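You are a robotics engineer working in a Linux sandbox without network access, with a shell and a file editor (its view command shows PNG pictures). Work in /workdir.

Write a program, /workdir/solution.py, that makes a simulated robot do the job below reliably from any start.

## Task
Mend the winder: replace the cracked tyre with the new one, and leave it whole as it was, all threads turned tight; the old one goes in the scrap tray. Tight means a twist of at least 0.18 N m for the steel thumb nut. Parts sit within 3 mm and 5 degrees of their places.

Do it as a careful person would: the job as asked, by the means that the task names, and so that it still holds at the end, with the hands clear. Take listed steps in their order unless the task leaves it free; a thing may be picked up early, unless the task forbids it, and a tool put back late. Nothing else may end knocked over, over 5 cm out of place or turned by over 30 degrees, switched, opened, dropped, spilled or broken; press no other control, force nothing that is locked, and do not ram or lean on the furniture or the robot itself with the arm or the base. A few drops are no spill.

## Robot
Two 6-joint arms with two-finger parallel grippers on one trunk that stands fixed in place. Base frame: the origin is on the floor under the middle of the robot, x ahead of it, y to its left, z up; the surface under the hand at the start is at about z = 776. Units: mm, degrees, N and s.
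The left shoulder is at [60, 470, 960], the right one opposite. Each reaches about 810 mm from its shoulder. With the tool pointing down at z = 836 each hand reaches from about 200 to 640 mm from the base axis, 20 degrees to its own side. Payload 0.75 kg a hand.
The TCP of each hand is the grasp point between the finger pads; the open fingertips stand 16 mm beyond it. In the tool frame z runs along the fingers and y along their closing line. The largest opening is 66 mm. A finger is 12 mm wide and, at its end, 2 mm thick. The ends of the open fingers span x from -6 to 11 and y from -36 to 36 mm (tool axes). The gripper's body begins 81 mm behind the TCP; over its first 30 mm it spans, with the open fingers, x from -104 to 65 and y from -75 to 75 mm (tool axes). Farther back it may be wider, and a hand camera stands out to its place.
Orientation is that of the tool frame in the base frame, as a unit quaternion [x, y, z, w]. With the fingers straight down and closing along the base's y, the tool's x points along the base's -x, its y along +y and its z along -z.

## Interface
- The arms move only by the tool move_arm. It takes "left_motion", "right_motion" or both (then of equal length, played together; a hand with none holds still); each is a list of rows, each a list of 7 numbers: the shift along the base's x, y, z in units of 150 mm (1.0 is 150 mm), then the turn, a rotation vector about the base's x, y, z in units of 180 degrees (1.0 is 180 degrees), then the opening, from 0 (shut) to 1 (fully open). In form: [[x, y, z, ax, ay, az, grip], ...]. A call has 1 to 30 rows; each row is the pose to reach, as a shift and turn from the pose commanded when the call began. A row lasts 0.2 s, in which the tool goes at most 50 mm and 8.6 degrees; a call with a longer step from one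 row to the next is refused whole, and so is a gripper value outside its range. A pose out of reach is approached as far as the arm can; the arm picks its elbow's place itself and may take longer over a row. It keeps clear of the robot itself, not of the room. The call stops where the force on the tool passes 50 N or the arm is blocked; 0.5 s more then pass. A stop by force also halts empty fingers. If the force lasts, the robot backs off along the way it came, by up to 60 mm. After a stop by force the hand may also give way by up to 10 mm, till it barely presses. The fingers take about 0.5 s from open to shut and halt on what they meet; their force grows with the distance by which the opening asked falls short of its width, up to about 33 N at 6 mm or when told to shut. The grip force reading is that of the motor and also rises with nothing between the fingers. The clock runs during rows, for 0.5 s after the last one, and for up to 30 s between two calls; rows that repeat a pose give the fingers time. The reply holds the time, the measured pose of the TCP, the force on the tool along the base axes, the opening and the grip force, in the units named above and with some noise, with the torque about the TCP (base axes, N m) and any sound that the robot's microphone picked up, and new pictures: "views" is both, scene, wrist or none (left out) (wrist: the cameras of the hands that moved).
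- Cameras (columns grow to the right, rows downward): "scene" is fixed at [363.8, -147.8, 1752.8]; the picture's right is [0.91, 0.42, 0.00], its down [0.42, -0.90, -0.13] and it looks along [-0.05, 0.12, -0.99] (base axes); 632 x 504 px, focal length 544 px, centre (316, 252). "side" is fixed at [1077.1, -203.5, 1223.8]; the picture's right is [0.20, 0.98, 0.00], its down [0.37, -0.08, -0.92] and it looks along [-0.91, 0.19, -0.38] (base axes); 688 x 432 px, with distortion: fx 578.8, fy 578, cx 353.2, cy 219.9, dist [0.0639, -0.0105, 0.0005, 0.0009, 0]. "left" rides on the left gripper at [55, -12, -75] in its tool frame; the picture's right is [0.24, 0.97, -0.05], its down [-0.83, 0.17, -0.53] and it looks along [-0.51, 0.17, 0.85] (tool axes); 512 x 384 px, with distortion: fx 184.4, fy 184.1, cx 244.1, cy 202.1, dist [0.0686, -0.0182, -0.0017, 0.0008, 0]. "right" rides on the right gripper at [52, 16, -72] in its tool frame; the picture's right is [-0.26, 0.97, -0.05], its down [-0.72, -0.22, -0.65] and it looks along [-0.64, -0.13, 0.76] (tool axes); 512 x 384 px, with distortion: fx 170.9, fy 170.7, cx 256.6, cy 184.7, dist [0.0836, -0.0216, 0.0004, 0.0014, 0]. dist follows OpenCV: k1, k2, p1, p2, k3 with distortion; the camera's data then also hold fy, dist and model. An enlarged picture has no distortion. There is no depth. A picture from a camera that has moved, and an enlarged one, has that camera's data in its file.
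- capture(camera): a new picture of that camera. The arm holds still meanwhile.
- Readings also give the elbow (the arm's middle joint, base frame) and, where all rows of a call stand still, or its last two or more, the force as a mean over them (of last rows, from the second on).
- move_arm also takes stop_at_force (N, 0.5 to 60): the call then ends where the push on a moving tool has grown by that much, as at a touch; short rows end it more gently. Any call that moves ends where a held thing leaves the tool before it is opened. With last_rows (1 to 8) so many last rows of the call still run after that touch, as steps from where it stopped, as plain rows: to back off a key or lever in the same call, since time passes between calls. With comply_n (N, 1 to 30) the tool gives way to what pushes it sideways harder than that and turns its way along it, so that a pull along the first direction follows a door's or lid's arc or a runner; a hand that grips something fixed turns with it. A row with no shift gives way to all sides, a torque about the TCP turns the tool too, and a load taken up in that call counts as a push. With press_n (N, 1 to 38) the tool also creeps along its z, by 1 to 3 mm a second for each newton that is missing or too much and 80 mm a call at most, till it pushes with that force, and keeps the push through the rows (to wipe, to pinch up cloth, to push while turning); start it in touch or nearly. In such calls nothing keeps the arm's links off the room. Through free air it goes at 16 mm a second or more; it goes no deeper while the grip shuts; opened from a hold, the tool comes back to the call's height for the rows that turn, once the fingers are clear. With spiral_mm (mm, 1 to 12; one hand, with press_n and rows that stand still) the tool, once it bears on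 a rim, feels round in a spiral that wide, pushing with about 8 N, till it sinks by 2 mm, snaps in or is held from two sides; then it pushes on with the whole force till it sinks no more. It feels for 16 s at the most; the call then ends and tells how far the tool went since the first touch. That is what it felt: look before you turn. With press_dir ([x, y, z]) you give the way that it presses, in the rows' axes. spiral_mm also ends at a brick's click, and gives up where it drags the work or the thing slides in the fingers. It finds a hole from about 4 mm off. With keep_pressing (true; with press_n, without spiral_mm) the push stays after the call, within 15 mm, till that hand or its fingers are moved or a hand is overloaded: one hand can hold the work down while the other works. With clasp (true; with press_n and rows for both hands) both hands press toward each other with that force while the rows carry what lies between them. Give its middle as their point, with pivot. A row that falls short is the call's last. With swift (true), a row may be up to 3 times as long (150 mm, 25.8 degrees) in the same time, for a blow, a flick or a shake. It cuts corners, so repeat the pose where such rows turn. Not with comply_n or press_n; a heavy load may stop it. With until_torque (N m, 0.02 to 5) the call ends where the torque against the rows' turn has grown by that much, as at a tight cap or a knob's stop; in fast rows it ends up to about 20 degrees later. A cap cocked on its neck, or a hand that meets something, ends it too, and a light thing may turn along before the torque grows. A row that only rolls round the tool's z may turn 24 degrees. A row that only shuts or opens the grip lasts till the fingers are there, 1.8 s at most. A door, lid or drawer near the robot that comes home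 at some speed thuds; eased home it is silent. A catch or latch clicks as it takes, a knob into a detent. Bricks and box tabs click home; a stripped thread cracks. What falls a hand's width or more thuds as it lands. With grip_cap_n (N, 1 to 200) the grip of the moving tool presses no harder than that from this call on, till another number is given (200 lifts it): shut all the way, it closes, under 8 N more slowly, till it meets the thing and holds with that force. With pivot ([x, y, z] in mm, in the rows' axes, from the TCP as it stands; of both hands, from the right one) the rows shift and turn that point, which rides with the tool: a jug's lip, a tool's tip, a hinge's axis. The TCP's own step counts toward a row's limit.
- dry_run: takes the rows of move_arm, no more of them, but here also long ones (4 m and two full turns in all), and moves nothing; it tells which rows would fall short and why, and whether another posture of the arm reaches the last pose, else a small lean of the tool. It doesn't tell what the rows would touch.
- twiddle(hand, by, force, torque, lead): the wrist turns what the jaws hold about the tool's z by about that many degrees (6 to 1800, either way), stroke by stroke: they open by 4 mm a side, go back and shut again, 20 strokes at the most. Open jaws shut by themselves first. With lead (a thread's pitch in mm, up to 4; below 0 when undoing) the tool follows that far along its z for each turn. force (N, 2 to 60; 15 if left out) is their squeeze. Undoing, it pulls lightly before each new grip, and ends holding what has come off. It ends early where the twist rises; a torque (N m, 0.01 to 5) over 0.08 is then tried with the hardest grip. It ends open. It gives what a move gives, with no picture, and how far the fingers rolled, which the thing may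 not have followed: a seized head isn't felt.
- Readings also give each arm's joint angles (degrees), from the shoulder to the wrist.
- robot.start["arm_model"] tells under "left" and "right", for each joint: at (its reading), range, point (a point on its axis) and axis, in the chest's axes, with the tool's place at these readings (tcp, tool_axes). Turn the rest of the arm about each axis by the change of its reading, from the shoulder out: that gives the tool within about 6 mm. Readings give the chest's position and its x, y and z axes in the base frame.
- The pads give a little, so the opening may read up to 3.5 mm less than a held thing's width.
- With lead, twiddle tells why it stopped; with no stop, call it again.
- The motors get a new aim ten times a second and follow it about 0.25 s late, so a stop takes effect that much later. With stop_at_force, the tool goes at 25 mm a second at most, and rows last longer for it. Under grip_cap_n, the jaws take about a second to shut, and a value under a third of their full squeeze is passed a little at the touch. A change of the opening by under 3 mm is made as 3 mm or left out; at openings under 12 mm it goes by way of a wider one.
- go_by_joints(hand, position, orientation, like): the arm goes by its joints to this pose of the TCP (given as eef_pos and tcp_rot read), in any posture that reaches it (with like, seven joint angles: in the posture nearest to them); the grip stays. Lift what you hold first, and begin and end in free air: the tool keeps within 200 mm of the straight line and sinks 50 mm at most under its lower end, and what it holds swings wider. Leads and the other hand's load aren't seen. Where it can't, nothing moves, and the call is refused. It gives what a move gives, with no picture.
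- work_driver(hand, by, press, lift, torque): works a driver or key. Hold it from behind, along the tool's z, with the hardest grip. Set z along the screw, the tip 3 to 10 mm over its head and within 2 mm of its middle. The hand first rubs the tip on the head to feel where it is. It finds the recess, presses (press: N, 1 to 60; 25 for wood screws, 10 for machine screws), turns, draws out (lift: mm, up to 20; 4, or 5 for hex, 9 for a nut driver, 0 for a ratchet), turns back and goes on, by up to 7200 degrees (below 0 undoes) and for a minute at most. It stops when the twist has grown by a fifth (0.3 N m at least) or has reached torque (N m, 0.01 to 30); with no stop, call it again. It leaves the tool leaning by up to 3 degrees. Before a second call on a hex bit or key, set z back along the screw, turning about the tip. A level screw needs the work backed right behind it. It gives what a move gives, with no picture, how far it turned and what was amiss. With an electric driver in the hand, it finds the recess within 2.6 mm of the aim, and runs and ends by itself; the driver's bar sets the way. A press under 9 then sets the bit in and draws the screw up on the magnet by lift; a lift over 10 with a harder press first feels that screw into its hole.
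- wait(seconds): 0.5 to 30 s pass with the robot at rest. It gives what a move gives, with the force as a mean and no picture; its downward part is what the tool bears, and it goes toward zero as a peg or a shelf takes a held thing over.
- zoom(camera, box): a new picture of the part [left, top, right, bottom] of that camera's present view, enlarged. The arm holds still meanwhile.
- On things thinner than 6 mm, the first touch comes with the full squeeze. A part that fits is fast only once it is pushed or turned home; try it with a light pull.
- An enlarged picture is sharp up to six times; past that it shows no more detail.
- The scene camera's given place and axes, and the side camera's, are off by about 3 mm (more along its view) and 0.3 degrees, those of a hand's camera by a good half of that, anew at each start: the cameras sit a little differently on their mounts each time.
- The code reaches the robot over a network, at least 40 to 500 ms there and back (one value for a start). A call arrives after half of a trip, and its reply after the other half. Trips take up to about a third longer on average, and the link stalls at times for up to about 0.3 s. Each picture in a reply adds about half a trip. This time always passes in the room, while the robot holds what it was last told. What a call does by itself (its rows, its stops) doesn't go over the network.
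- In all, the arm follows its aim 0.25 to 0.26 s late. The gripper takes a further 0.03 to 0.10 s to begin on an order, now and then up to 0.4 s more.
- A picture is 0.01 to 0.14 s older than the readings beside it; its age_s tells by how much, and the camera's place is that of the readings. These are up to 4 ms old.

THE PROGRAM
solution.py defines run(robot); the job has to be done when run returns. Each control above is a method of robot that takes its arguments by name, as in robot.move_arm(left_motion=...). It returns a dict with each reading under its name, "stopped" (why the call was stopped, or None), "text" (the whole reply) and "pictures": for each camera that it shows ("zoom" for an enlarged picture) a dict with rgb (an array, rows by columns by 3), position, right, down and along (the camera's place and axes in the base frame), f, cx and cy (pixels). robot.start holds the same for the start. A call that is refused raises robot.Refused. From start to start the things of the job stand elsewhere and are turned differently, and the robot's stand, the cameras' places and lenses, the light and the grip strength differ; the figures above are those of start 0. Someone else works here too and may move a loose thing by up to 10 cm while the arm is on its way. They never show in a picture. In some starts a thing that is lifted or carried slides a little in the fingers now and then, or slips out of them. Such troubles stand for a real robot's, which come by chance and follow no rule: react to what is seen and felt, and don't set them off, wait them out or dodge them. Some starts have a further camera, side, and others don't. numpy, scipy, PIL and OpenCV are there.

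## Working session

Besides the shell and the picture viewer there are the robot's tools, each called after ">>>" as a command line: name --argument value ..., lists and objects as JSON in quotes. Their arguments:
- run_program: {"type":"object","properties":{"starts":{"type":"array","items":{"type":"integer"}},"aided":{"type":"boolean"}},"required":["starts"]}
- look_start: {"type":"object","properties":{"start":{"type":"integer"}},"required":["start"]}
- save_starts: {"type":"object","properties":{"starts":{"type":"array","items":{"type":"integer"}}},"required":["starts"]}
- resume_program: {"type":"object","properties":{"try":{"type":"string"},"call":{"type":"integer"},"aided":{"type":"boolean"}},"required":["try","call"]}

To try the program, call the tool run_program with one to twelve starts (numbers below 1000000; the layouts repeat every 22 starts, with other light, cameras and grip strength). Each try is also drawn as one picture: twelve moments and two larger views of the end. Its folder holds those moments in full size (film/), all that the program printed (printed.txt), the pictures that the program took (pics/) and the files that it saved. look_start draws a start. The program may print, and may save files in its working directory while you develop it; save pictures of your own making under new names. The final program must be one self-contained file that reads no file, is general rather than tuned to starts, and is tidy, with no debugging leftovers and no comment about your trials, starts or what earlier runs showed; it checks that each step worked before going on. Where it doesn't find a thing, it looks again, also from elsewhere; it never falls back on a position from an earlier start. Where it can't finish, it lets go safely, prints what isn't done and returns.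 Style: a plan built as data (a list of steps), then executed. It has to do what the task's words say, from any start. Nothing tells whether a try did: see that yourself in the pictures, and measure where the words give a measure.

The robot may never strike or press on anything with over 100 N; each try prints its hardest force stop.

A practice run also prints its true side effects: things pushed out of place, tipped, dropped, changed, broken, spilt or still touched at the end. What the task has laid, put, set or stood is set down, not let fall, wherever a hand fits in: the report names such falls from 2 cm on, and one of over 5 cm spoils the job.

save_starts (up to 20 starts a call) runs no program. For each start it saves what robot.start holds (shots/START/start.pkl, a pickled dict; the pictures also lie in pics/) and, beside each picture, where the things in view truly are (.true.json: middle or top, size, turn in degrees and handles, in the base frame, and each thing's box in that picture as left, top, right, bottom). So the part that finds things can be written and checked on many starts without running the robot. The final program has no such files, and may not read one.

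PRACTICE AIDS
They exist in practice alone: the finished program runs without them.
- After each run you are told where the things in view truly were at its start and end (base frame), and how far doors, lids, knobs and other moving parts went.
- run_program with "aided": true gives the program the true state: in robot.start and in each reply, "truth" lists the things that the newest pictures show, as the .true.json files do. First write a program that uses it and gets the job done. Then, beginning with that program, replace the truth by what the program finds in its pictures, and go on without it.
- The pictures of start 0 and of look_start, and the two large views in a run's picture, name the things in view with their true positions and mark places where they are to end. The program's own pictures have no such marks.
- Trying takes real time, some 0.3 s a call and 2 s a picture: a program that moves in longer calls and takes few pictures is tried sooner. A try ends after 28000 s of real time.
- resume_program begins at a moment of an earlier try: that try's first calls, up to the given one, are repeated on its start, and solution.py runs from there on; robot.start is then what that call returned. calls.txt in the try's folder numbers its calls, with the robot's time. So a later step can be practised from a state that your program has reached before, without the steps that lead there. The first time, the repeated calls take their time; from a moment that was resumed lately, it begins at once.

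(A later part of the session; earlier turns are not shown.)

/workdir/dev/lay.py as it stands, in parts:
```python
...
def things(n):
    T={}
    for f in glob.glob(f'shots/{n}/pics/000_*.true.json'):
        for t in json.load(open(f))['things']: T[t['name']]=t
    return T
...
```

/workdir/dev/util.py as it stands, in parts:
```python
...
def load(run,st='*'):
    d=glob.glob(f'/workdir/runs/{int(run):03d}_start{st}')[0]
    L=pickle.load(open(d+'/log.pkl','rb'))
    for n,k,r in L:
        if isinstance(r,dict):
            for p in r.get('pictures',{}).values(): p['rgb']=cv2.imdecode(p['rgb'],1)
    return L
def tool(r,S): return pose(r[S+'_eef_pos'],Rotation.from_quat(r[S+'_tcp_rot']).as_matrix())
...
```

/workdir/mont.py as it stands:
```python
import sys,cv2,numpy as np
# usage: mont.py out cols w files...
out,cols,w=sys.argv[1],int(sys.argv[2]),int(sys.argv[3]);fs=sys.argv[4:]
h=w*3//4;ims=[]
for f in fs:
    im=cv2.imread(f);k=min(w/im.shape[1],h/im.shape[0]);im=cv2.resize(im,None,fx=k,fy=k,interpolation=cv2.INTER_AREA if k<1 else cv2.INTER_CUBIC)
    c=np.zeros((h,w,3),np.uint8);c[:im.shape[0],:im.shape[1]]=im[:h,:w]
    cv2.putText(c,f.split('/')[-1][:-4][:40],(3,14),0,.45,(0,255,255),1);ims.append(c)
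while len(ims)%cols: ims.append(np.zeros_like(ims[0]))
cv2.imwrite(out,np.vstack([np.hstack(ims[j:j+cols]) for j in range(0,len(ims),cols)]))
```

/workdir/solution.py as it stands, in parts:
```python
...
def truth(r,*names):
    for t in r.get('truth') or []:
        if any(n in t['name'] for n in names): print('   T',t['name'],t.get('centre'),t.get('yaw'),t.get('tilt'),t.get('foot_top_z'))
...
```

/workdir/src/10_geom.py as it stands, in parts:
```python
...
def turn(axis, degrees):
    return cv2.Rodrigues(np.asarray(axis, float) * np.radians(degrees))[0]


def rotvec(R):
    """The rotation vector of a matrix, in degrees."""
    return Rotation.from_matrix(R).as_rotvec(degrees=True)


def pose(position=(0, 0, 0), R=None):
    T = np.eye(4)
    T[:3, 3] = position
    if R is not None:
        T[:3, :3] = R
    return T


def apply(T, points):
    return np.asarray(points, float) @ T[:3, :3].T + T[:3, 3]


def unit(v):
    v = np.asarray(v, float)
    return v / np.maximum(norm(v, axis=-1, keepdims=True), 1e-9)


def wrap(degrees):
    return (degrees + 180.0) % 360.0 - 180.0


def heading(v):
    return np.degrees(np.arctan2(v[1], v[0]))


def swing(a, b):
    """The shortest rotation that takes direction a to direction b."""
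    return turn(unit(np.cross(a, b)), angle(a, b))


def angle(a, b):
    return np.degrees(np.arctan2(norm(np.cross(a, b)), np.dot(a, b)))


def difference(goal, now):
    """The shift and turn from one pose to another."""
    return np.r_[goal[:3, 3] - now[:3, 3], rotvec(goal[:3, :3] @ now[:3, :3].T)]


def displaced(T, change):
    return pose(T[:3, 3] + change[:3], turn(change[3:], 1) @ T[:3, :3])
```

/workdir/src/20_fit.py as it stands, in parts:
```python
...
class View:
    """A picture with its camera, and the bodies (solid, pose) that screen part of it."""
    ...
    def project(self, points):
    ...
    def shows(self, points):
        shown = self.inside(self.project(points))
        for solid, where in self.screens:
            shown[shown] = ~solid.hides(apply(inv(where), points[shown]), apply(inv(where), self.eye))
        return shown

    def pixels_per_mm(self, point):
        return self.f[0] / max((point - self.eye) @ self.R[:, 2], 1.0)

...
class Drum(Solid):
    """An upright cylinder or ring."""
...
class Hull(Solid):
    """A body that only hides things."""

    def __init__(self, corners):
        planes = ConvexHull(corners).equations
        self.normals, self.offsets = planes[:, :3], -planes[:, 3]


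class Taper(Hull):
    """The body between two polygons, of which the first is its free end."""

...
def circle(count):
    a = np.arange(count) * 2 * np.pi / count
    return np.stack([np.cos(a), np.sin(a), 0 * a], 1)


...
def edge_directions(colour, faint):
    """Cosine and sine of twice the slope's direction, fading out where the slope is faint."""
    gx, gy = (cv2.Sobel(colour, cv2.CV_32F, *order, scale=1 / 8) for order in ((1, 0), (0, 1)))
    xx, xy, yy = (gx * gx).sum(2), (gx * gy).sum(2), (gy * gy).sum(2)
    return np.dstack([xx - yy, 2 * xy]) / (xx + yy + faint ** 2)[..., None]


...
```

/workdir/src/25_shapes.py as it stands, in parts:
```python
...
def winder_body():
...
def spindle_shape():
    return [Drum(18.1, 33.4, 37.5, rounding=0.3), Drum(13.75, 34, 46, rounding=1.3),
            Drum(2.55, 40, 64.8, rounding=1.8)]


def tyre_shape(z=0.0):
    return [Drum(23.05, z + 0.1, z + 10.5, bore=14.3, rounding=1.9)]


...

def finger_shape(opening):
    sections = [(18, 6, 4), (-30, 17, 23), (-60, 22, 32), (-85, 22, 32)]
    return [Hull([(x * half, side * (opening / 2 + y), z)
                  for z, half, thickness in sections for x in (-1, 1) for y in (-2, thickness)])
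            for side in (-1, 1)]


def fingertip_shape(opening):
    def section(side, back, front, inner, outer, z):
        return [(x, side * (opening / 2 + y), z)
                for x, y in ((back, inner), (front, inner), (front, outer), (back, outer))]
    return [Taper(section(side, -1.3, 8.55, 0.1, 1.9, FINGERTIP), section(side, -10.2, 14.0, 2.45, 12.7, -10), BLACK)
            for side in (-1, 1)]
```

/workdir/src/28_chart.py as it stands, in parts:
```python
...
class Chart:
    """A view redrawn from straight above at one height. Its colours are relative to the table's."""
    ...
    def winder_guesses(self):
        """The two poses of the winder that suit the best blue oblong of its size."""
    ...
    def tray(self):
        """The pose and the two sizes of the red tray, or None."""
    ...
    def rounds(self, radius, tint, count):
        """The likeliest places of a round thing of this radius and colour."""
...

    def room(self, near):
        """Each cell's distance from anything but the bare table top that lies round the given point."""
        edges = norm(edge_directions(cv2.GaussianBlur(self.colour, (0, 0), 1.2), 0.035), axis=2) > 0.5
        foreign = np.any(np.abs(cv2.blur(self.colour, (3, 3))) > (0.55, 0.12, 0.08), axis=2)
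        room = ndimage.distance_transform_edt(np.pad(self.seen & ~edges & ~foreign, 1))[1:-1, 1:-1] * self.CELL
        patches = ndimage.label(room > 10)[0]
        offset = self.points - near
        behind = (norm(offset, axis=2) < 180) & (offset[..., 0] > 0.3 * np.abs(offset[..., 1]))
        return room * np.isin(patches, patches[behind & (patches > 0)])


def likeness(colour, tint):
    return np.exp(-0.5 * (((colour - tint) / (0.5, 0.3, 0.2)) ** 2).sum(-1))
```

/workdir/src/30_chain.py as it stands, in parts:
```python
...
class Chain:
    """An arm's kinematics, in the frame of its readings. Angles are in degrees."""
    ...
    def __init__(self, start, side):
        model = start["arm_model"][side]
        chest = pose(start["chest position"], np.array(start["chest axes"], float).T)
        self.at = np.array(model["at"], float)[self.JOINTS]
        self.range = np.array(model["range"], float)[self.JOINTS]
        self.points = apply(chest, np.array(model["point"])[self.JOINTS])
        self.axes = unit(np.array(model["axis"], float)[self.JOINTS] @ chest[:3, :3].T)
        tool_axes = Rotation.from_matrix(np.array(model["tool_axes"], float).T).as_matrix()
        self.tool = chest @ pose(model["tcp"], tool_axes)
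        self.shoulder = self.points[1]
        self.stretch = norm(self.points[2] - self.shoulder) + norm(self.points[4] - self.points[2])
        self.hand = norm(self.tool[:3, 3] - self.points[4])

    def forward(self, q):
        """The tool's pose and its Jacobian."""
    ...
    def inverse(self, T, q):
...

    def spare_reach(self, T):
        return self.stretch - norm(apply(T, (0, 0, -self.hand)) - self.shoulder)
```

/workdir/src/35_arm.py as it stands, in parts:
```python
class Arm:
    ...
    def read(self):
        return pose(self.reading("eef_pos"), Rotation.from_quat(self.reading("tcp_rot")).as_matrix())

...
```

>>> run_program --starts '[2,5,7,11,19,28]' --aided true

```text
start 2: the program ran to its end; ended at 142 s after 154 calls; force stops 0; side effects: none; picture: runs/016_start2/film.png
truly, at the start (base frame, mm): table bobbin winder middle [461.0, -22.0, 812.0], turned -104.0 degrees; new tyre middle [469.0, -190.0, 792.0], turned -176.0 degrees; brass clamp disc middle [458.0, -33.0, 832.0], turned -104.0 degrees; steel thumb nut middle [458.0, -33.0, 844.0], turned -104.0 degrees; cracked tyre middle [458.0, -33.0, 823.0], turned -104.0 degrees; scrap top [521.0, 194.0, 783.0], turned -106.0 degrees; spare tyre board middle [472.0, -250.0, 783.0], turned -119.0 degrees; scrap tray middle [521.0, 194.0, 791.0], turned -106.0 degrees
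truly, at the end (base frame, mm): table bobbin winder middle [461.0, -22.0, 812.0], turned -104.0 degrees; new tyre middle [469.0, -190.0, 792.0], turned -176.0 degrees; brass clamp disc middle [458.0, -33.0, 832.0], turned -104.0 degrees; steel thumb nut middle [458.0, -33.0, 844.0], turned -104.0 degrees; cracked tyre middle [458.0, -33.0, 823.0], turned -104.0 degrees; scrap top [521.0, 194.0, 783.0], turned -106.0 degrees; paper ball middle [476.0, 723.0, 790.0], turned -45.0 degrees; spare tyre board middle [472.0, -250.0, 783.0], turned -119.0 degrees; tailors chalk middle [600.0, -712.0, 783.0], turned -107.0 degrees; steel ruler middle [657.0, -423.0, 779.0], turned 121.0 degrees

start 5: the program ran to its end; ended at 162 s after 153 calls; force stops 0; side effects: none; picture: runs/016_start5/film.png
truly, at the start (base frame, mm): table bobbin winder middle [408.0, -9.0, 808.0], turned -82.0 degrees; new tyre middle [495.0, 213.0, 789.0], turned 35.0 degrees; brass clamp disc middle [410.0, -21.0, 829.0], turned -82.0 degrees; steel thumb nut middle [410.0, -21.0, 840.0], turned -82.0 degrees; cracked tyre middle [410.0, -21.0, 819.0], turned -82.0 degrees; scrap top [447.0, -215.0, 780.0], turned -118.0 degrees; scrap tray middle [447.0, -215.0, 787.0], turned -118.0 degrees; spare tyre board middle [528.0, 197.0, 780.0], turned -90.0 degrees; steel ruler middle [629.0, -428.0, 776.0], turned 120.0 degrees
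truly, at the end (base frame, mm): table bobbin winder middle [408.0, -9.0, 808.0], turned -82.0 degrees; new tyre middle [495.0, 213.0, 789.0], turned 35.0 degrees; brass clamp disc middle [410.0, -21.0, 829.0], turned -82.0 degrees; steel thumb nut middle [410.0, -21.0, 840.0], turned -82.0 degrees; cracked tyre middle [410.0, -21.0, 819.0], turned -82.0 degrees; scrap top [447.0, -215.0, 780.0], turned -118.0 degrees; paper ball middle [473.0, 721.0, 788.0], turned -46.0 degrees; tailors chalk middle [578.0, -654.0, 779.0], turned -86.0 degrees; scrap tray middle [447.0, -215.0, 787.0], turned -118.0 degrees; steel ruler middle [629.0, -428.0, 776.0], turned 120.0 degrees

start 7: the program ran to its end; ended at 150 s after 154 calls; force stops 0; side effects: none; picture: runs/016_start7/film.png
truly, at the start (base frame, mm): table bobbin winder middle [403.0, 89.0, 822.0], turned -103.0 degrees; new tyre middle [483.0, 266.0, 795.0], turned 27.0 degrees; brass clamp disc middle [400.0, 77.0, 843.0], turned -103.0 degrees; steel thumb nut middle [400.0, 77.0, 854.0], turned -103.0 degrees; cracked tyre middle [400.0, 77.0, 833.0], turned -103.0 degrees; scrap top [462.0, -168.0, 794.0], turned -88.0 degrees; scrap tray middle [462.0, -168.0, 801.0], turned -88.0 degrees; spare tyre board middle [419.0, 320.0, 793.0], turned -122.0 degrees
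truly, at the end (base frame, mm): table bobbin winder middle [403.0, 89.0, 822.0], turned -103.0 degrees; new tyre middle [483.0, 266.0, 795.0], turned 27.0 degrees; brass clamp disc middle [400.0, 77.0, 843.0], turned -103.0 degrees; steel thumb nut middle [400.0, 77.0, 854.0], turned -103.0 degrees; cracked tyre middle [400.0, 77.0, 833.0], turned -103.0 degrees; scrap top [462.0, -168.0, 794.0], turned -88.0 degrees; spare tyre board middle [419.0, 320.0, 793.0], turned -122.0 degrees; paper ball middle [311.0, 790.0, 802.0], turned -36.0 degrees; tailors chalk middle [638.0, -546.0, 793.0], turned -66.0 degrees; scrap tray middle [462.0, -168.0, 801.0], turned -88.0 degrees

start 11: the program ran to its end; ended at 140 s after 154 calls; force stops 0; side effects: none; picture: runs/016_start11/film.png
truly, at the start (base frame, mm): table bobbin winder middle [405.0, -138.0, 823.0], turned -99.0 degrees; new tyre middle [461.0, 95.0, 802.0], turned -138.0 degrees; brass clamp disc middle [403.0, -150.0, 844.0], turned -99.0 degrees; steel thumb nut middle [403.0, -150.0, 856.0], turned -99.0 degrees; cracked tyre middle [403.0, -150.0, 834.0], turned -99.0 degrees; scrap top [403.0, -350.0, 793.0], turned -79.0 degrees; spare tyre board middle [493.0, 65.0, 793.0], turned -80.0 degrees; scrap tray middle [403.0, -350.0, 800.0], turned -79.0 degrees; steel ruler middle [602.0, -525.0, 790.0], turned 126.0 degrees
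truly, at the end (base frame, mm): table bobbin winder middle [405.0, -138.0, 823.0], turned -99.0 degrees; new tyre middle [461.0, 95.0, 802.0], turned -138.0 degrees; brass clamp disc middle [403.0, -150.0, 844.0], turned -99.0 degrees; steel thumb nut middle [403.0, -150.0, 856.0], turned -99.0 degrees; cracked tyre middle [403.0, -150.0, 834.0], turned -99.0 degrees; scrap top [403.0, -350.0, 793.0], turned -79.0 degrees; scrap tray middle [403.0, -350.0, 800.0], turned -79.0 degrees; steel ruler middle [602.0, -525.0, 790.0], turned 126.0 degrees; tailors chalk middle [533.0, -745.0, 793.0], turned -45.0 degrees
truly, parts that move: iron heat dial turns from 0 (shut) to 270 (open) degrees: 0 at the start, 0 to 0 on the way, 0 at the end

start 19: the program ran to its end; ended at 175 s after 154 calls; force stops 0; side effects: none; picture: runs/016_start19/film.png
truly, at the start (base frame, mm): table bobbin winder middle [408.0, -20.0, 805.0], turned -68.0 degrees; new tyre middle [397.0, -257.0, 785.0], turned -8.0 degrees; brass clamp disc middle [412.0, -31.0, 827.0], turned -68.0 degrees; steel thumb nut middle [412.0, -31.0, 838.0], turned -68.0 degrees; cracked tyre middle [412.0, -31.0, 817.0], turned -68.0 degrees; scrap top [396.0, 204.0, 775.0], turned 101.0 degrees; spare tyre board middle [411.0, -205.0, 775.0], turned 87.0 degrees; scrap tray middle [396.0, 204.0, 782.0], turned 101.0 degrees
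truly, at the end (base frame, mm): table bobbin winder middle [408.0, -20.0, 805.0], turned -68.0 degrees; new tyre middle [397.0, -257.0, 785.0], turned -8.0 degrees; brass clamp disc middle [412.0, -31.0, 827.0], turned -68.0 degrees; steel thumb nut middle [412.0, -31.0, 838.0], turned -68.0 degrees; cracked tyre middle [412.0, -31.0, 817.0], turned -68.0 degrees; scrap top [396.0, 204.0, 775.0], turned 101.0 degrees; paper ball middle [265.0, 691.0, 783.0], turned -36.0 degrees; tailors chalk middle [604.0, -598.0, 775.0], turned -74.0 degrees; scrap tray middle [396.0, 204.0, 782.0], turned 101.0 degrees; spare tyre board middle [411.0, -205.0, 775.0], turned 87.0 degrees; steel ruler middle [623.0, -412.0, 772.0], turned 130.0 degrees; iron heat dial middle [653.0, 688.0, 854.0], turned to 0.0 degrees (shut 0.0, open 270.0); iron middle [638.0, 689.0, 850.0], turned -5.0 degrees; dotted tie cloth middle [664.0, 402.0, 784.0], its own corners [[510.0, 511.0, 784.0], [525.0, 289.0, 784.0], [804.0, 303.0, 784.0], [790.0, 525.0, 787.0]], 100% lying open; silicone iron rest middle [638.0, 689.0, 774.0], turned -95.0 degrees
truly, parts that move: iron heat dial turns from 0 (shut) to 270 (open) degrees: 0 at the start, 0 to 0 on the way, 0 at the end

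start 28: the program ran to its end; ended at 170 s after 154 calls; force stops 0; side effects: none; picture: runs/016_start28/film.png
truly, at the start (base frame, mm): table bobbin winder middle [347.0, -80.0, 804.0], turned -91.0 degrees; new tyre middle [360.0, 152.0, 781.0], turned 38.0 degrees; brass clamp disc middle [346.0, -92.0, 825.0], turned -91.0 degrees; steel thumb nut middle [346.0, -92.0, 836.0], turned -91.0 degrees; cracked tyre middle [346.0, -92.0, 815.0], turned -91.0 degrees; scrap top [360.0, -283.0, 775.0], turned -63.0 degrees; spare tyre board middle [413.0, 104.0, 775.0], turned -79.0 degrees; scrap tray middle [360.0, -283.0, 781.0], turned -63.0 degrees; steel washer middle [660.0, -163.0, 773.0], turned 120.0 degrees
truly, at the end (base frame, mm): table bobbin winder middle [347.0, -80.0, 804.0], turned -91.0 degrees; new tyre middle [360.0, 152.0, 781.0], turned 38.0 degrees; brass clamp disc middle [346.0, -92.0, 825.0], turned -91.0 degrees; steel thumb nut middle [346.0, -92.0, 836.0], turned -91.0 degrees; cracked tyre middle [346.0, -92.0, 815.0], turned -91.0 degrees; scrap top [360.0, -283.0, 775.0], turned -63.0 degrees; paper ball middle [266.0, 617.0, 783.0], turned -39.0 degrees; scrap tray middle [360.0, -283.0, 781.0], turned -63.0 degrees; steel ruler middle [571.0, -501.0, 771.0], turned 127.0 degrees; iron heat dial middle [677.0, 644.0, 851.0], turned to 0.0 degrees (shut 0.0, open 270.0); iron middle [663.0, 644.0, 848.0], turned 2.0 degrees; silicone iron rest middle [663.0, 644.0, 774.0], turned -88.0 degrees
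truly, parts that move: iron heat dial turns from 0 (shut) to 270 (open) degrees: 0 at the start, 0 to 0 on the way, 0 at the end
```

```bash
cd /workdir; python3 - <<'E'
import numpy as np,glob
import cv2
np.set_printoptions(precision=2,suppress=True,linewidth=200)
for f in sorted(glob.glob('runs/016*/out.npy')):
    A=np.load(f).reshape(6,22,-1);print(f)
    for B in A:
        print(' ',B[0,:2].astype(int),'lag dn %.2f±%.2f up %.2f±%.2f'%(B[2:6,5].mean(),B[2:6,5].std(),B[-4:,5].mean(),B[-4:,5].std()),'tau dn %.2f±%.2f up %.2f±%.2f'%(B[2:6,7].mean(),B[2:6,7].std(),B[-4:,7].mean(),B[-4:,7].std()),'Fz %.1f %.1f'%(B[2:6,4].mean(),B[-4:,4].mean()),'dz dn',np.diff(B[:6,3]).round(1),'rise %.1f'%(B[-1,3]-B[5,3]))
E
python3 mont.py m.png 3 500 $(for d in runs/016*; do ls $d/pics/*scene.png | tail -1; done)
```

```text
runs/016_start11/out.npy
  [  1 380] lag dn 0.06±0.06 up -2.02±0.02 tau dn -1.82±0.19 up 0.74±0.34 Fz 5.4 -4.7 dz dn [-2.6 -1.3 -2.3 -1.1 -3.3] rise 23.1
  [  1 520] lag dn -0.47±0.12 up -2.73±0.09 tau dn -1.08±0.94 up 1.22±0.68 Fz 3.4 -4.6 dz dn [-0.6 -2.1 -1.5 -4.6 -2. ] rise 19.5
  [  1 588] lag dn -2.25±0.14 up -3.11±0.28 tau dn 0.30±2.49 up 0.68±1.78 Fz -1.5 -2.5 dz dn [-6.7 -0.5  2.8 -0.2 -1.7] rise 36.0
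  [ -1 380] lag dn 0.05±0.02 up -2.00±0.06 tau dn -0.89±0.07 up 0.98±0.17 Fz 3.9 -5.1 dz dn [-2.4 -2.4 -1.5 -1.8 -2.4] rise 24.2
  [ -1 520] lag dn -0.33±0.07 up -3.05±0.05 tau dn 0.95±0.62 up 2.96±0.62 Fz 1.1 -6.7 dz dn [-1.8 -1.9 -1.7 -1.8 -3.4] rise 20.5
  [ -1 588] lag dn -2.04±0.22 up -3.21±0.12 tau dn -0.61±2.14 up 2.79±1.13 Fz -0.6 -5.9 dz dn [-0.2 -0.1  0.  -4.7  0.7] rise 37.0
runs/016_start19/out.npy
  [  1 380] lag dn -0.19±0.11 up -2.18±0.09 tau dn -0.94±0.56 up 1.09±0.56 Fz 4.1 -5.4 dz dn [-1.8 -2.9 -2.2 -3.1 -1.6] rise 22.6
  [  1 520] lag dn -0.05±0.09 up -2.89±0.08 tau dn -0.76±0.56 up 2.79±0.31 Fz 2.9 -6.7 dz dn [-3.1 -1.7 -1.  -2.1 -2. ] rise 17.8
  [  1 588] lag dn -0.46±0.21 up -3.07±0.07 tau dn 0.95±2.53 up 1.74±2.33 Fz 0.5 -4.5 dz dn [-5.2 -1.4 -1.2 -0.2 -3.6] rise 18.6
  [ -1 380] lag dn 0.02±0.09 up -2.23±0.08 tau dn -1.11±0.34 up 1.55±0.29 Fz 4.4 -6.3 dz dn [-1.  -2.1 -1.1 -2.8 -2.2] rise 22.4
  [ -1 520] lag dn -0.27±0.07 up -2.61±0.09 tau dn -1.17±0.36 up 0.35±0.86 Fz 3.5 -3.3 dz dn [-2.4 -1.9 -2.  -2.5 -2.5] rise 20.5
  [ -1 588] lag dn -1.79±0.25 up -2.93±0.28 tau dn 1.43±2.05 up 0.60±2.55 Fz -1.5 -2.0 dz dn [ 2.9  5.2  1.2 -2.5 -1.5] rise 27.4
runs/016_start2/out.npy
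  [  1 380] lag dn -0.04±0.05 up -2.21±0.03 tau dn -1.23±0.11 up 0.30±0.13 Fz 4.7 -4.0 dz dn [-1.5 -2.3 -2.1 -1.5 -2.4] rise 22.9
  [  1 520] lag dn -0.01±0.06 up -2.70±0.02 tau dn -2.15±0.46 up 0.83±0.24 Fz 5.0 -4.3 dz dn [-0.4 -3.2 -1.2 -3.2 -0.6] rise 16.9
  [  1 588] lag dn -2.40±0.21 up -3.10±0.20 tau dn -0.57±1.99 up 0.80±2.28 Fz 0.1 -2.9 dz dn [-2.1 -0.8 -1.4  2.3 -0.4] rise 30.1
  [ -1 380] lag dn -0.05±0.12 up -2.07±0.04 tau dn -1.29±0.32 up 0.49±0.64 Fz 4.5 -4.1 dz dn [-2.6 -1.7 -2.3 -1.4 -3.4] rise 24.0
  [ -1 520] lag dn -0.48±0.07 up -3.00±0.04 tau dn -1.43±0.38 up 1.68±0.44 Fz 3.8 -5.2 dz dn [-1.6 -2.5 -2.1 -3.9 -0.7] rise 18.5
  [ -1 588] lag dn -1.83±0.23 up -3.19±0.05 tau dn 0.17±1.72 up 2.31±0.91 Fz -0.2 -4.9 dz dn [1.3 0.  1.7 0.  0. ] rise 30.9
runs/016_start28/out.npy
  [  1 380] lag dn 0.00±0.06 up -2.13±0.03 tau dn -1.68±0.16 up 0.65±0.23 Fz 4.9 -4.3 dz dn [-1.7 -2.6 -1.1 -2.9 -2. ] rise 23.1
  [  1 520] lag dn -0.30±0.09 up -2.91±0.10 tau dn -1.76±0.48 up 0.37±0.55 Fz 4.0 -3.4 dz dn [-2.3 -2.1 -1.4 -1.3 -1.5] rise 17.1
  [  1 588] lag dn -2.46±0.29 up -3.09±0.32 tau dn 1.50±0.32 up -1.19±0.29 Fz -2.5 -0.0 dz dn [-1.9  0.1  0.8  0.5  0.5] rise 33.5
  [ -1 380] lag dn -0.14±0.02 up -2.17±0.08 tau dn -0.92±0.29 up 1.56±0.32 Fz 4.0 -6.2 dz dn [-2.3 -2.5 -2.  -2.2 -1.8] rise 24.5
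  [ -1 520] lag dn -0.37±0.05 up -2.76±0.09 tau dn -1.87±0.49 up -0.08±0.64 Fz 4.2 -2.8 dz dn [-2.1 -1.4 -2.5 -2.3 -2.7] rise 21.1
  [ -1 588] lag dn -0.54±0.28 up -2.60±0.09 tau dn -0.83±1.42 up 1.15±2.23 Fz 2.1 -3.5 dz dn [-2.1 -3.6 -6.6 -0.2  0.9] rise 21.4
runs/016_start5/out.npy
  [  1 380] lag dn -0.06±0.02 up -2.21±0.04 tau dn -1.40±0.11 up 1.53±0.06 Fz 4.6 -6.0 dz dn [-2.8 -1.4 -2.  -2.3 -1.7] rise 22.9
  [  1 520] lag dn -0.39±0.04 up -2.93±0.06 tau dn 1.39±0.24 up 2.78±0.48 Fz 0.6 -6.5 dz dn [-2.9 -2.  -1.6 -1.9 -2.7] rise 20.5
  [  1 588] lag dn -2.92±0.26 up -3.05±0.16 tau dn -0.83±1.19 up 0.65±2.04 Fz -0.7 -2.6 dz dn [ 0.  -3.1 -0.1 -1.5  0. ] rise 37.1
  [ -1 380] lag dn -0.04±0.09 up -2.19±0.05 tau dn -1.46±0.14 up 0.41±0.16 Fz 4.9 -4.1 dz dn [-1.8 -1.7 -1.6 -3.1 -2.2] rise 23.3
  [ -1 520] lag dn -0.10±0.02 up -2.78±0.06 tau dn -2.06±0.32 up 1.63±0.46 Fz 4.8 -5.4 dz dn [-2.8 -1.8 -2.2 -1.7 -2. ] rise 18.4
  [ -1 588] lag dn -2.26±0.16 up -3.31±0.16 tau dn 2.53±1.23 up 1.88±2.20 Fz -3.7 -4.2 dz dn [ 0.   0.  -0.9  0.   1.8] rise 31.0
runs/016_start7/out.npy
  [  1 380] lag dn 0.05±0.08 up -2.11±0.09 tau dn -1.95±0.43 up 0.88±0.23 Fz 5.8 -5.1 dz dn [-2.2 -2.1 -2.6 -1.  -3.4] rise 24.2
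  [  1 520] lag dn -0.22±0.08 up -2.91±0.11 tau dn -2.09±0.24 up 1.70±0.92 Fz 4.5 -5.4 dz dn [-0.9 -2.4 -2.5 -1.  -2.4] rise 17.8
  [  1 588] lag dn -2.59±0.25 up -3.21±0.10 tau dn -0.77±2.31 up 0.15±1.82 Fz -0.3 -2.0 dz dn [-0.1 -1.5 -1.9 -0.1 -2. ] rise 37.2
  [ -1 380] lag dn -0.05±0.05 up -2.01±0.10 tau dn -0.27±0.12 up 1.70±0.26 Fz 2.9 -6.3 dz dn [-2.7 -1.7 -1.5 -2.6 -1.7] rise 24.7
  [ -1 520] lag dn -0.26±0.03 up -2.93±0.05 tau dn -1.50±0.42 up 1.26±0.53 Fz 3.8 -4.6 dz dn [-1.7 -3.4 -1.5 -2.  -1.8] rise 18.5
  [ -1 588] lag dn -1.89±0.15 up -2.61±0.15 tau dn 0.94±2.46 up 0.37±2.37 Fz -1.5 -2.1 dz dn [-0.1 -0.1 -2.5 -0.1  3.2] rise 28.5
```

View /workdir/m.png

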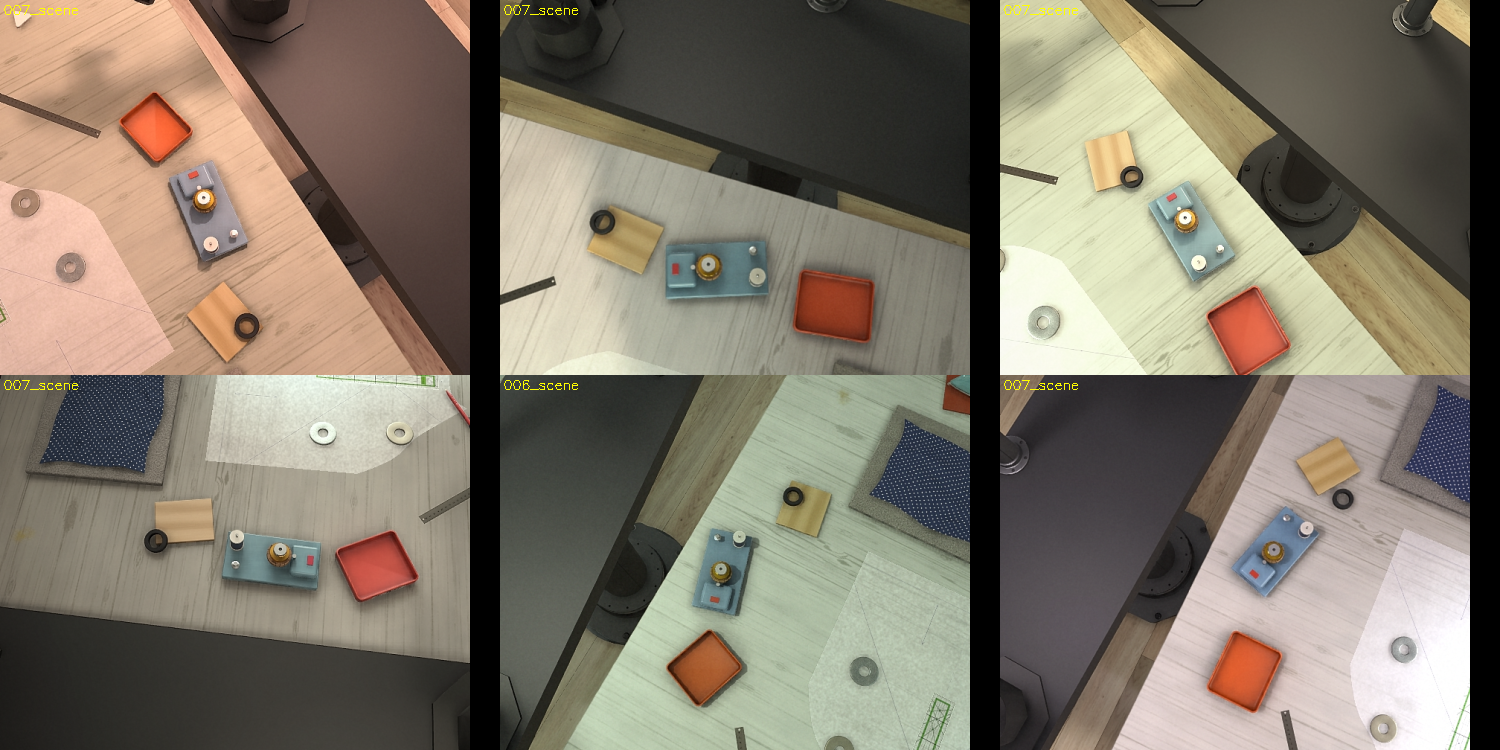

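```bash
cd /workdir && python3 - <<'E'
import numpy as np,glob
np.set_printoptions(precision=2,suppress=True,linewidth=220)
for f in sorted(glob.glob('runs/016*/out.npy'))[:3]:
    A=np.load(f).reshape(6,22,-1);print(f)
    for B in A[[1,2,5]]:
        print(' r',B[0,1],'elbow',B[0,10].round(1),'lag',B[:,6]);print('      sh',(B[:,9]-B[0,9]))
E
python3 - <<'E'
exec(open('/workdir/dev/util.py').read())
L=load(16,11);c=Chain(L[0][2],'right');o=[]
for n,k,r in L[55:78]:
    q=np.array(r['right_joint angles'])[Chain.JOINTS];o.append(c.inverse(tool(r,'right'),q)-q)
print(np.mean(o,0),np.std(o,0),q, c.spare_reach(tool(r,'right')))
E
```

```text
runs/016_start11/out.npy
 r 520.0 elbow 66.3 lag [ 0.56  0.32  0.31  0.18  0.1   0.23  0.17  0.04 -0.35 -0.22 -0.24 -0.28 -0.25 -0.22 -0.23 -0.27 -0.39 -0.24 -0.27 -0.36 -0.36 -0.41]
      sh [ 0.   -0.07  0.16  0.25  0.71  1.    0.98  1.04  0.95  1.    0.86  0.57  0.5   0.26  0.13 -0.14 -0.53 -0.62 -0.79 -1.05 -1.47 -1.49]
 r 588.0 elbow 23.1 lag [ 1.26 -0.32 -1.05 -0.76  0.06 -0.3  -0.26 -0.11 -0.15  0.28 -0.23 -0.36  0.15  0.57  0.31 -0.87 -0.94 -0.5   0.55  0.92  0.12 -0.8 ]
      sh [ 0.   -0.15 -0.47 -0.6  -0.16 -0.18 -0.15 -0.1  -0.41 -0.78 -1.26 -1.41 -1.66 -1.61 -2.1  -2.89 -3.04 -3.3  -2.99 -2.81 -3.25 -3.97]
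 r 588.0 elbow 24.9 lag [-0.59 -0.65 -0.66 -0.94 -1.21 -1.49 -1.61  0.16 -0.6  -0.97 -0.95 -0.82 -1.09 -0.69 -0.4  -0.83 -0.45 -1.14  0.21  0.05 -0.15  0.01]
      sh [ 0.   -0.01 -0.01 -0.15  0.17 -0.04 -0.13  0.18 -0.39 -1.04 -1.43 -1.53 -1.64 -1.6  -1.73 -2.28 -2.35 -2.71 -2.23 -2.38 -2.88 -2.9 ]
runs/016_start19/out.npy
 r 520.0 elbow 66.9 lag [-0.51 -0.43 -0.4  -0.58 -0.49 -0.6  -0.54 -0.42 -0.51 -0.58 -0.46 -0.36 -0.35 -0.44 -0.47 -0.32 -0.39 -0.44 -0.35 -0.45 -0.43 -0.27]
      sh [ 0.    0.39  0.59  0.6   0.88  1.04  1.07  1.13  1.09  1.05  1.12  1.15  1.15  1.09  0.82  0.64  0.54  0.13  0.07 -0.22 -0.57 -0.72]
 r 588.0 elbow 23.2 lag [ 1.11  0.36 -0.35 -0.48 -0.68  0.11  1.1  -0.29 -0.82 -1.54 -1.43 -1.1  -0.67 -1.71 -1.81 -1.92 -2.37 -1.29 -0.45 -0.19 -0.31 -0.22]
      sh [ 0.    0.13 -0.1  -0.05 -0.13  0.62  0.73  0.66  1.15  0.24  0.25  0.34  0.42 -0.64 -0.8  -0.84 -1.08 -1.08 -0.87 -0.99 -1.08 -1.34]
 r 588.0 elbow 24.5 lag [-0.1  -0.09  0.95  0.65  0.76  0.21  1.11  0.19  1.13  0.82  1.63  0.54  0.64  1.01  1.99  1.54 -0.11 -0.69  0.21  0.32 -0.59  0.53]
      sh [ 0.   -0.28 -0.25 -0.52 -0.23 -0.36 -0.06 -0.53 -0.18 -0.47 -0.34 -0.75 -0.76 -0.88 -0.97 -1.27 -2.21 -2.66 -2.97 -2.68 -3.3  -2.89]
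runs/016_start2/out.npy
 r 520.0 elbow 67.4 lag [-0.57 -0.47 -0.39 -0.49 -0.46 -0.36 -0.5  -0.51 -0.44 -0.44 -0.44 -0.39 -0.56 -0.54 -0.47 -0.55 -0.48 -0.4  -0.56 -0.46 -0.38 -0.49]
      sh [ 0.    0.1   0.5   0.57  0.94  1.06  1.1   1.14  1.14  1.14  1.15  1.16  1.07  1.03  0.85  0.58  0.31  0.13 -0.17 -0.45 -0.66 -0.86]
 r 588.0 elbow 23.4 lag [ 1.02  0.24  0.68  0.57  1.02  0.86 -0.29 -0.13 -0.2  -0.2   0.91  0.43  0.88  0.32  0.43  0.55  0.37 -0.06 -0.21  0.   -0.06 -0.5 ]
      sh [ 0.   -0.19  0.11  0.19  0.19  0.15  0.09  0.05 -0.   -0.7  -0.33 -0.68 -0.94 -1.37 -1.59 -1.73 -1.96 -2.33 -2.65 -2.68 -2.78 -3.5 ]
 r 588.0 elbow 24.7 lag [-0.48  0.22 -0.05 -0.04 -0.05  0.3  -0.31  0.83  0.89  0.75  0.53  1.46  0.59 -0.15 -0.56 -0.55 -0.1   0.11 -0.21  0.1   0.11  0.95]
      sh [ 0.    0.23  0.09 -0.07 -0.08  0.09 -0.2   0.37  0.38 -0.02 -0.5  -0.11 -0.73 -1.1  -1.72 -2.07 -1.83 -1.9  -2.1  -2.32 -2.53 -2.61]
[-0.02 -0.07  0.13 -0.   -0.06 -0.04] [0.02 0.17 0.34 0.03 0.21 0.06] [39.8 57.6 24.1  0.  98.7  0.1] 3.941945992257274
```

```bash
cd /workdir && mkdir -p old && cp -r src old/src1 && cat > src/00_head.py <<'E'
"""Mend the bobbin winder: swap its cracked tyre for the new one and tighten the thumb nut again.

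Things are found by fitting their outlines to pictures. The winder doubles as the hands' spirit
level: each sight of it corrects the tilt and height that an arm's motors report.
Units are mm, degrees, N and N m; poses are 4 x 4 matrices in the base frame.
"""
import itertools
from collections import namedtuple

import cv2
import numpy as np
from numpy.linalg import inv, norm
from scipy import ndimage
from scipy.spatial import ConvexHull
from scipy.spatial.transform import Rotation

UP = np.array([0.0, 0.0, 1.0])
DOWN = np.diag([-1.0, 1.0, -1.0])

# Pictures
OPPONENT = np.array([[1 / 3, 1, 1], [1 / 3, 0, -1], [1 / 3, -1, 0]], np.float32)
ANY, BLUE, RED, BLACK = (0, 0, 0), (0, 1, 0), (0, 0, -1), (1, 0, 0)
EDGE_SLOPE = 0.02
NARROW = (5, 4, 3, 2, 2, 1.5)
WIDE = (14, 11, 9, 7) + NARROW
SURE = 0.6                  # share of an outline that must lie on edges

# Hand
FINGERTIP = 16.0
PAD_MIDDLE = 3.5            # the pads' middle lies this far off the wrist's axis
WIDE_OPEN = 66.0
FRICTION_DOWN = 6.0         # what the joints' friction adds to the force reading
FRICTION_UP = 9.0

# Work
TABLE_GUESS = 776.0
ALOFT = 104.0               # height of the TCP over the table at which a load clears the winder
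SPOOL = (-82.4, 21.1)
HUB_TOP = 46.0
STUD_TOP = 64.8
PITCH = 0.8
TIGHT = 0.18
TIGHT_AIM = 0.28

Fit = namedtuple("Fit", "pose support shares count")


class Setback(Exception):
    """A step went wrong in a way that another attempt may put right."""
E
python3 - <<'E'
s=open('src/10_geom.py').read()
s+='''

def raised(T, height):
    return pose(height * UP) @ T


def sized(T, factor):
    return T @ np.diag([factor, factor, factor, 1.0])
'''
open('src/10_geom.py','w').write(s)
s=open('src/20_fit.py').read()
s=s.replace('''    """A body that only hides things."""

''','''    """A body without an outline: it only hides things or stands in their way."""
    edges = np.zeros((0, 4, 3))

''').replace('''        self.normals, self.offsets = planes[:, :3], -planes[:, 3]
''','''        self.normals, self.offsets = planes[:, :3], -planes[:, 3]

    def distance(self, points):
        return (points @ self.normals.T - self.offsets).max(1).min()
''')
open('src/20_fit.py','w').write(s)
s=open('src/25_shapes.py').read()
a=s.index('def tyre_shape');b=s.index('def finger_shape')
s=s[:a]+'''def tyre_shape(contrast):
    return [Drum(23.05, 0.1, 10.5, bore=14.3, rounding=1.9, contrast=contrast)]


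def disc_shape():
    return [Drum(18, 0, 8.7, bore=3.5, rounding=0.6, creases=True)]


def nut_shape():
    return [Drum(12.5, 3, 13.2, rounding=1.8), Drum(3.25, 13.1, 13.3)]


def can(radius, foot, top):
    return Hull(np.vstack([circle(20) * radius + z * UP for z in (foot, top)]))


'''+s[b:]+'''

def hand_shape(shut, opening):
    """The room that the hand takes up while its fingers go from one width to another."""
    sections = [(FINGERTIP, -1.5, 8.7, 2), (-10, -10.5, 14, 13), (-50, -20, 22, 32), (-81, -22, 22, 32)]
    fingers = [Hull([(x, side * y, z) for z, back, front, thickness in sections
                     for x in (back, front) for y in (shut / 2, opening / 2 + thickness)]) for side in (-1, 1)]
    body = Hull(list(itertools.product((-110, 65), (-75, 75), (-81, -200))))
    camera = Hull(list(itertools.product((35, 75), (-35, 35), (-58, -90))))
    return fingers + [body, camera]


class Part:
    """A loose part, and what is known of where it is."""

    def __init__(self, name, shape, tint, seat, entry, mounted=True):
        self.name, self.shape, self.tint = name, shape, np.array(tint)
        self.radius, self.height = shape[0].radius, shape[0].top
        self.seat, self.entry = seat, entry     # its underside's level when home, and where it meets its guide
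        self.level = seat if mounted else None  # its present level on the spindle
        self.pose = None                        # where it lies when it is off the spindle

    def cover(self, level=0.0):
        return can(self.radius + 1, level, level + self.height + 0.5)


def parts_list():
    return [Part("thumb nut", nut_shape(), (-0.15, -0.05, 0.0), 56.6, STUD_TOP),
            Part("clamp disc", disc_shape(), (-0.45, 0.85, 0.25), 48.1, STUD_TOP),
            Part("cracked tyre", tyre_shape(ANY), (-0.5, 0.5, 0.22), 37.5, HUB_TOP),
            Part("new tyre", tyre_shape(BLACK), (-1.0, 0.0, 0.03), 37.5, HUB_TOP, mounted=False)]
'''
open('src/25_shapes.py','w').write(s)
s=open('src/28_chart.py').read()
a=s.index('    def room(');b=s.index('def likeness')
s=s[:a]+'''    def clutter(self):
        """The cells whose colour isn't the table's."""
        return self.seen & np.any(np.abs(cv2.blur(self.colour, (3, 3))) > (0.6, 0.13, 0.09), axis=2)

    def room(self, near):
        """Each cell's distance from clutter and from the edges of the table that bears the given point."""
        def distances(free):
            return ndimage.distance_transform_edt(np.pad(free, 1))[1:-1, 1:-1] * self.CELL

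        edges = norm(edge_directions(cv2.GaussianBlur(self.colour, (0, 0), 1.2), 0.035), axis=2)
        bare = self.seen & ~self.clutter()
        patches = ndimage.label(distances(bare & (edges < 0.5)) > 10)[0]
        offset = self.points - near
        behind = (norm(offset, axis=2) < 180) & (offset[..., 0] > 0.3 * np.abs(offset[..., 1]))
        cells = np.argwhere(np.isin(patches, patches[behind & (patches > 0)]) | behind)
        top = cv2.fillConvexPoly(np.zeros(bare.shape, np.uint8), cv2.convexHull(cells[:, ::-1]), 1)
        return distances(bare & (edges < 0.8) & (top > 0))

    def wood(self):
        """The places that have the colour of the spare tyre's board."""
        return self.points[self.seen & (self.colour[..., 1] > 0.16) & (self.colour[..., 0] > -0.55)]


'''+s[b:]
open('src/28_chart.py','w').write(s)
s=open('src/30_chain.py').read()
s=s.replace('''        self.hand = norm(''','''        self.roll_sense = np.sign(self.axes[5] @ self.tool[:3, 2])
        self.hand = norm(''')
s=s.replace('''    def spare_reach(self, T):
        return self.stretch - norm(apply(T, (0, 0, -self.hand)) - self.shoulder)
''','''    def small_step(self, q, change, stiffness, damping):
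        """The joints' moves for a small change of pose; a low stiffness lets the tool's turn give way."""
        weights = np.repeat([1.0, stiffness], 3)
        J = self.forward(q)[1] * weights[:, None]
        return np.linalg.solve(J.T @ J + np.diag(np.ones(6) * damping) ** 2, J.T @ (change * weights))

    def spare_reach(self, T):
        return self.stretch - norm(apply(T, (0, 0, -self.hand)) - self.shoulder)

    def within_reach(self, T):
        """The pose, leaning outwards about the fingertips as far as the arm's length demands."""
        tips = pose(apply(T, (0, 0, FINGERTIP)))
        lean = tips @ pose(R=turn(unit(np.cross(tips[:3, 3] - self.shoulder, UP)), 0.25)) @ inv(tips)
        for _ in range(200):
            if self.spare_reach(T) > 5:
                break
            T = lean @ T
        return T
''')
open('src/30_chain.py','w').write(s)
E
cat > src/35_arm.py <<'E'


class Arm:
    """One arm. Its public poses are true poses: the readings with their measured error taken out."""
    ROW_UNITS = np.array([150, 150, 150, 180, 180, 180.0])
    SHOULDER = 1

    def __init__(self, robot, side):
        self.robot, self.side = robot, side
        self.chain = Chain(robot.start, side)
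        self.reply = robot.start
        self.aim = self.read                # the pose last commanded
        self.aim_known = False
        self.opening = WIDE_OPEN
        self.bias = np.zeros(6)             # how far the friction bands lie off the usual ones
        self.error = np.zeros(6)
        self.idle_twists = []
        self.load, self.hold = None, None   # the part in the fingers, and the tool's pose in its frame
        self.parked = self.calibrated = False
        self.lens = robot.start["pictures"][side]
        axes = np.array([self.lens[name] for name in ("right", "down", "along")]).T
        self.mount = inv(self.read) @ pose(self.lens["position"], axes)

    # Readings

    def reading(self, name):
        return np.array(self.reply[f"{self.side}_{name}"], float)

    @property
    def read(self):
        return pose(self.reading("eef_pos"), Rotation.from_quat(self.reading("tcp_rot")).as_matrix())

    @property
    def joints(self):
        q = self.reading("joint angles")[Chain.JOINTS]
        return q + self.chain.small_step(q, difference(self.read, self.chain.forward(q)[0]), 1.5, 0.7)

    @property
    def width(self):
        return float(self.reading("grip_width"))

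    @property
    def twist(self):
        """The torque against a clockwise roll, beyond the wrist's own friction."""
        return -self.reading("torque") @ self.read[:3, 2] - np.mean(self.idle_twists or [0.0])

    @property
    def tool(self):
        return displaced(self.read, self.error_at(self.read))

    def bearing(self, point):
        return heading(point[:2] - self.chain.shoulder[:2])

    def radius(self, point):
        return norm(point[..., :2] - self.chain.shoulder[:2], axis=-1)

    def error_at(self, T):
        """The readings' error swings round with the arm's first joint."""
        return (self.error.reshape(2, 3) @ turn(UP, self.bearing(T[:3, 3])).T).ravel()

    def learn(self, true_pose):
        swung = turn(UP, self.bearing(true_pose[:3, 3]))
        self.error = (difference(true_pose, self.read).reshape(2, 3) @ swung).ravel()

    def over(self, place, hold, roll=0.0):
        """The tool's pose with this hold on a round part; at roll 0 its camera is on the shoulder's side."""
        point = place[:3, 3]
        return pose(point, swing(UP, place[:3, 2]) @ turn(UP, self.bearing(point) + roll)) @ hold

    # Camera

    def look(self, point=None, radius=None):
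        """The hand camera's view; given a point and a radius there, enlarged on that."""
        return self.mounted(photograph(self.robot, self.side, self.mounted(self.lens), point, radius))

    def mounted(self, picture):
        place = dict(zip(("right", "down", "along", "position"), (self.tool @ self.mount)[:3].T))
        return View({**picture, **place}, [(finger, self.tool) for finger in finger_shape(self.width)])

    def calibrate_camera(self):
        """Correct the camera's place on the hand by where it sees the fingertips."""
        shifts = []
        for opening in (62, 36):
            self.set_grip(opening)
            view = self.look(apply(self.tool, (3, 0, 8)), 15 + opening / 2)
            view.screens = []
            tips = fit(view, fingertip_shape(self.width), self.tool, (2, 2, 2.5, 0, 0, 0, 0), search=5, tries=1)
            if tips.support > SURE:
                shifts.append(apply(inv(self.tool), tips.pose[:3, 3]))
        if shifts:
            self.mount = pose(-np.mean(shifts, axis=0)) @ self.mount

    # Commands

    def band(self, q):
        """The least and the greatest lead of the command over the joints that their friction bears."""
        reach = self.radius(apply(self.chain.forward(q)[0], (0, 0, -150)))
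        return self.bias + [[-0.15, -0.0054 * reach - 0.05, -0.62, -0.14, -0.07, -0.22],
                            [0.15, -0.0017 * reach + 0.61, -0.18, 0.14, 0.17, 0.22]]

    def lead_for(self, before, after, lead):
        """The command's lead that takes the joints from before to after, through their friction."""
        low, high = self.band(after)
        return np.select([after - before > 0.04, after - before < -0.04], [high, low], lead)

    def note_bias(self, moved):
        q = self.joints
        off = self.chain.inverse(self.aim, q) - q - self.lead_for(q - moved, q, 0)
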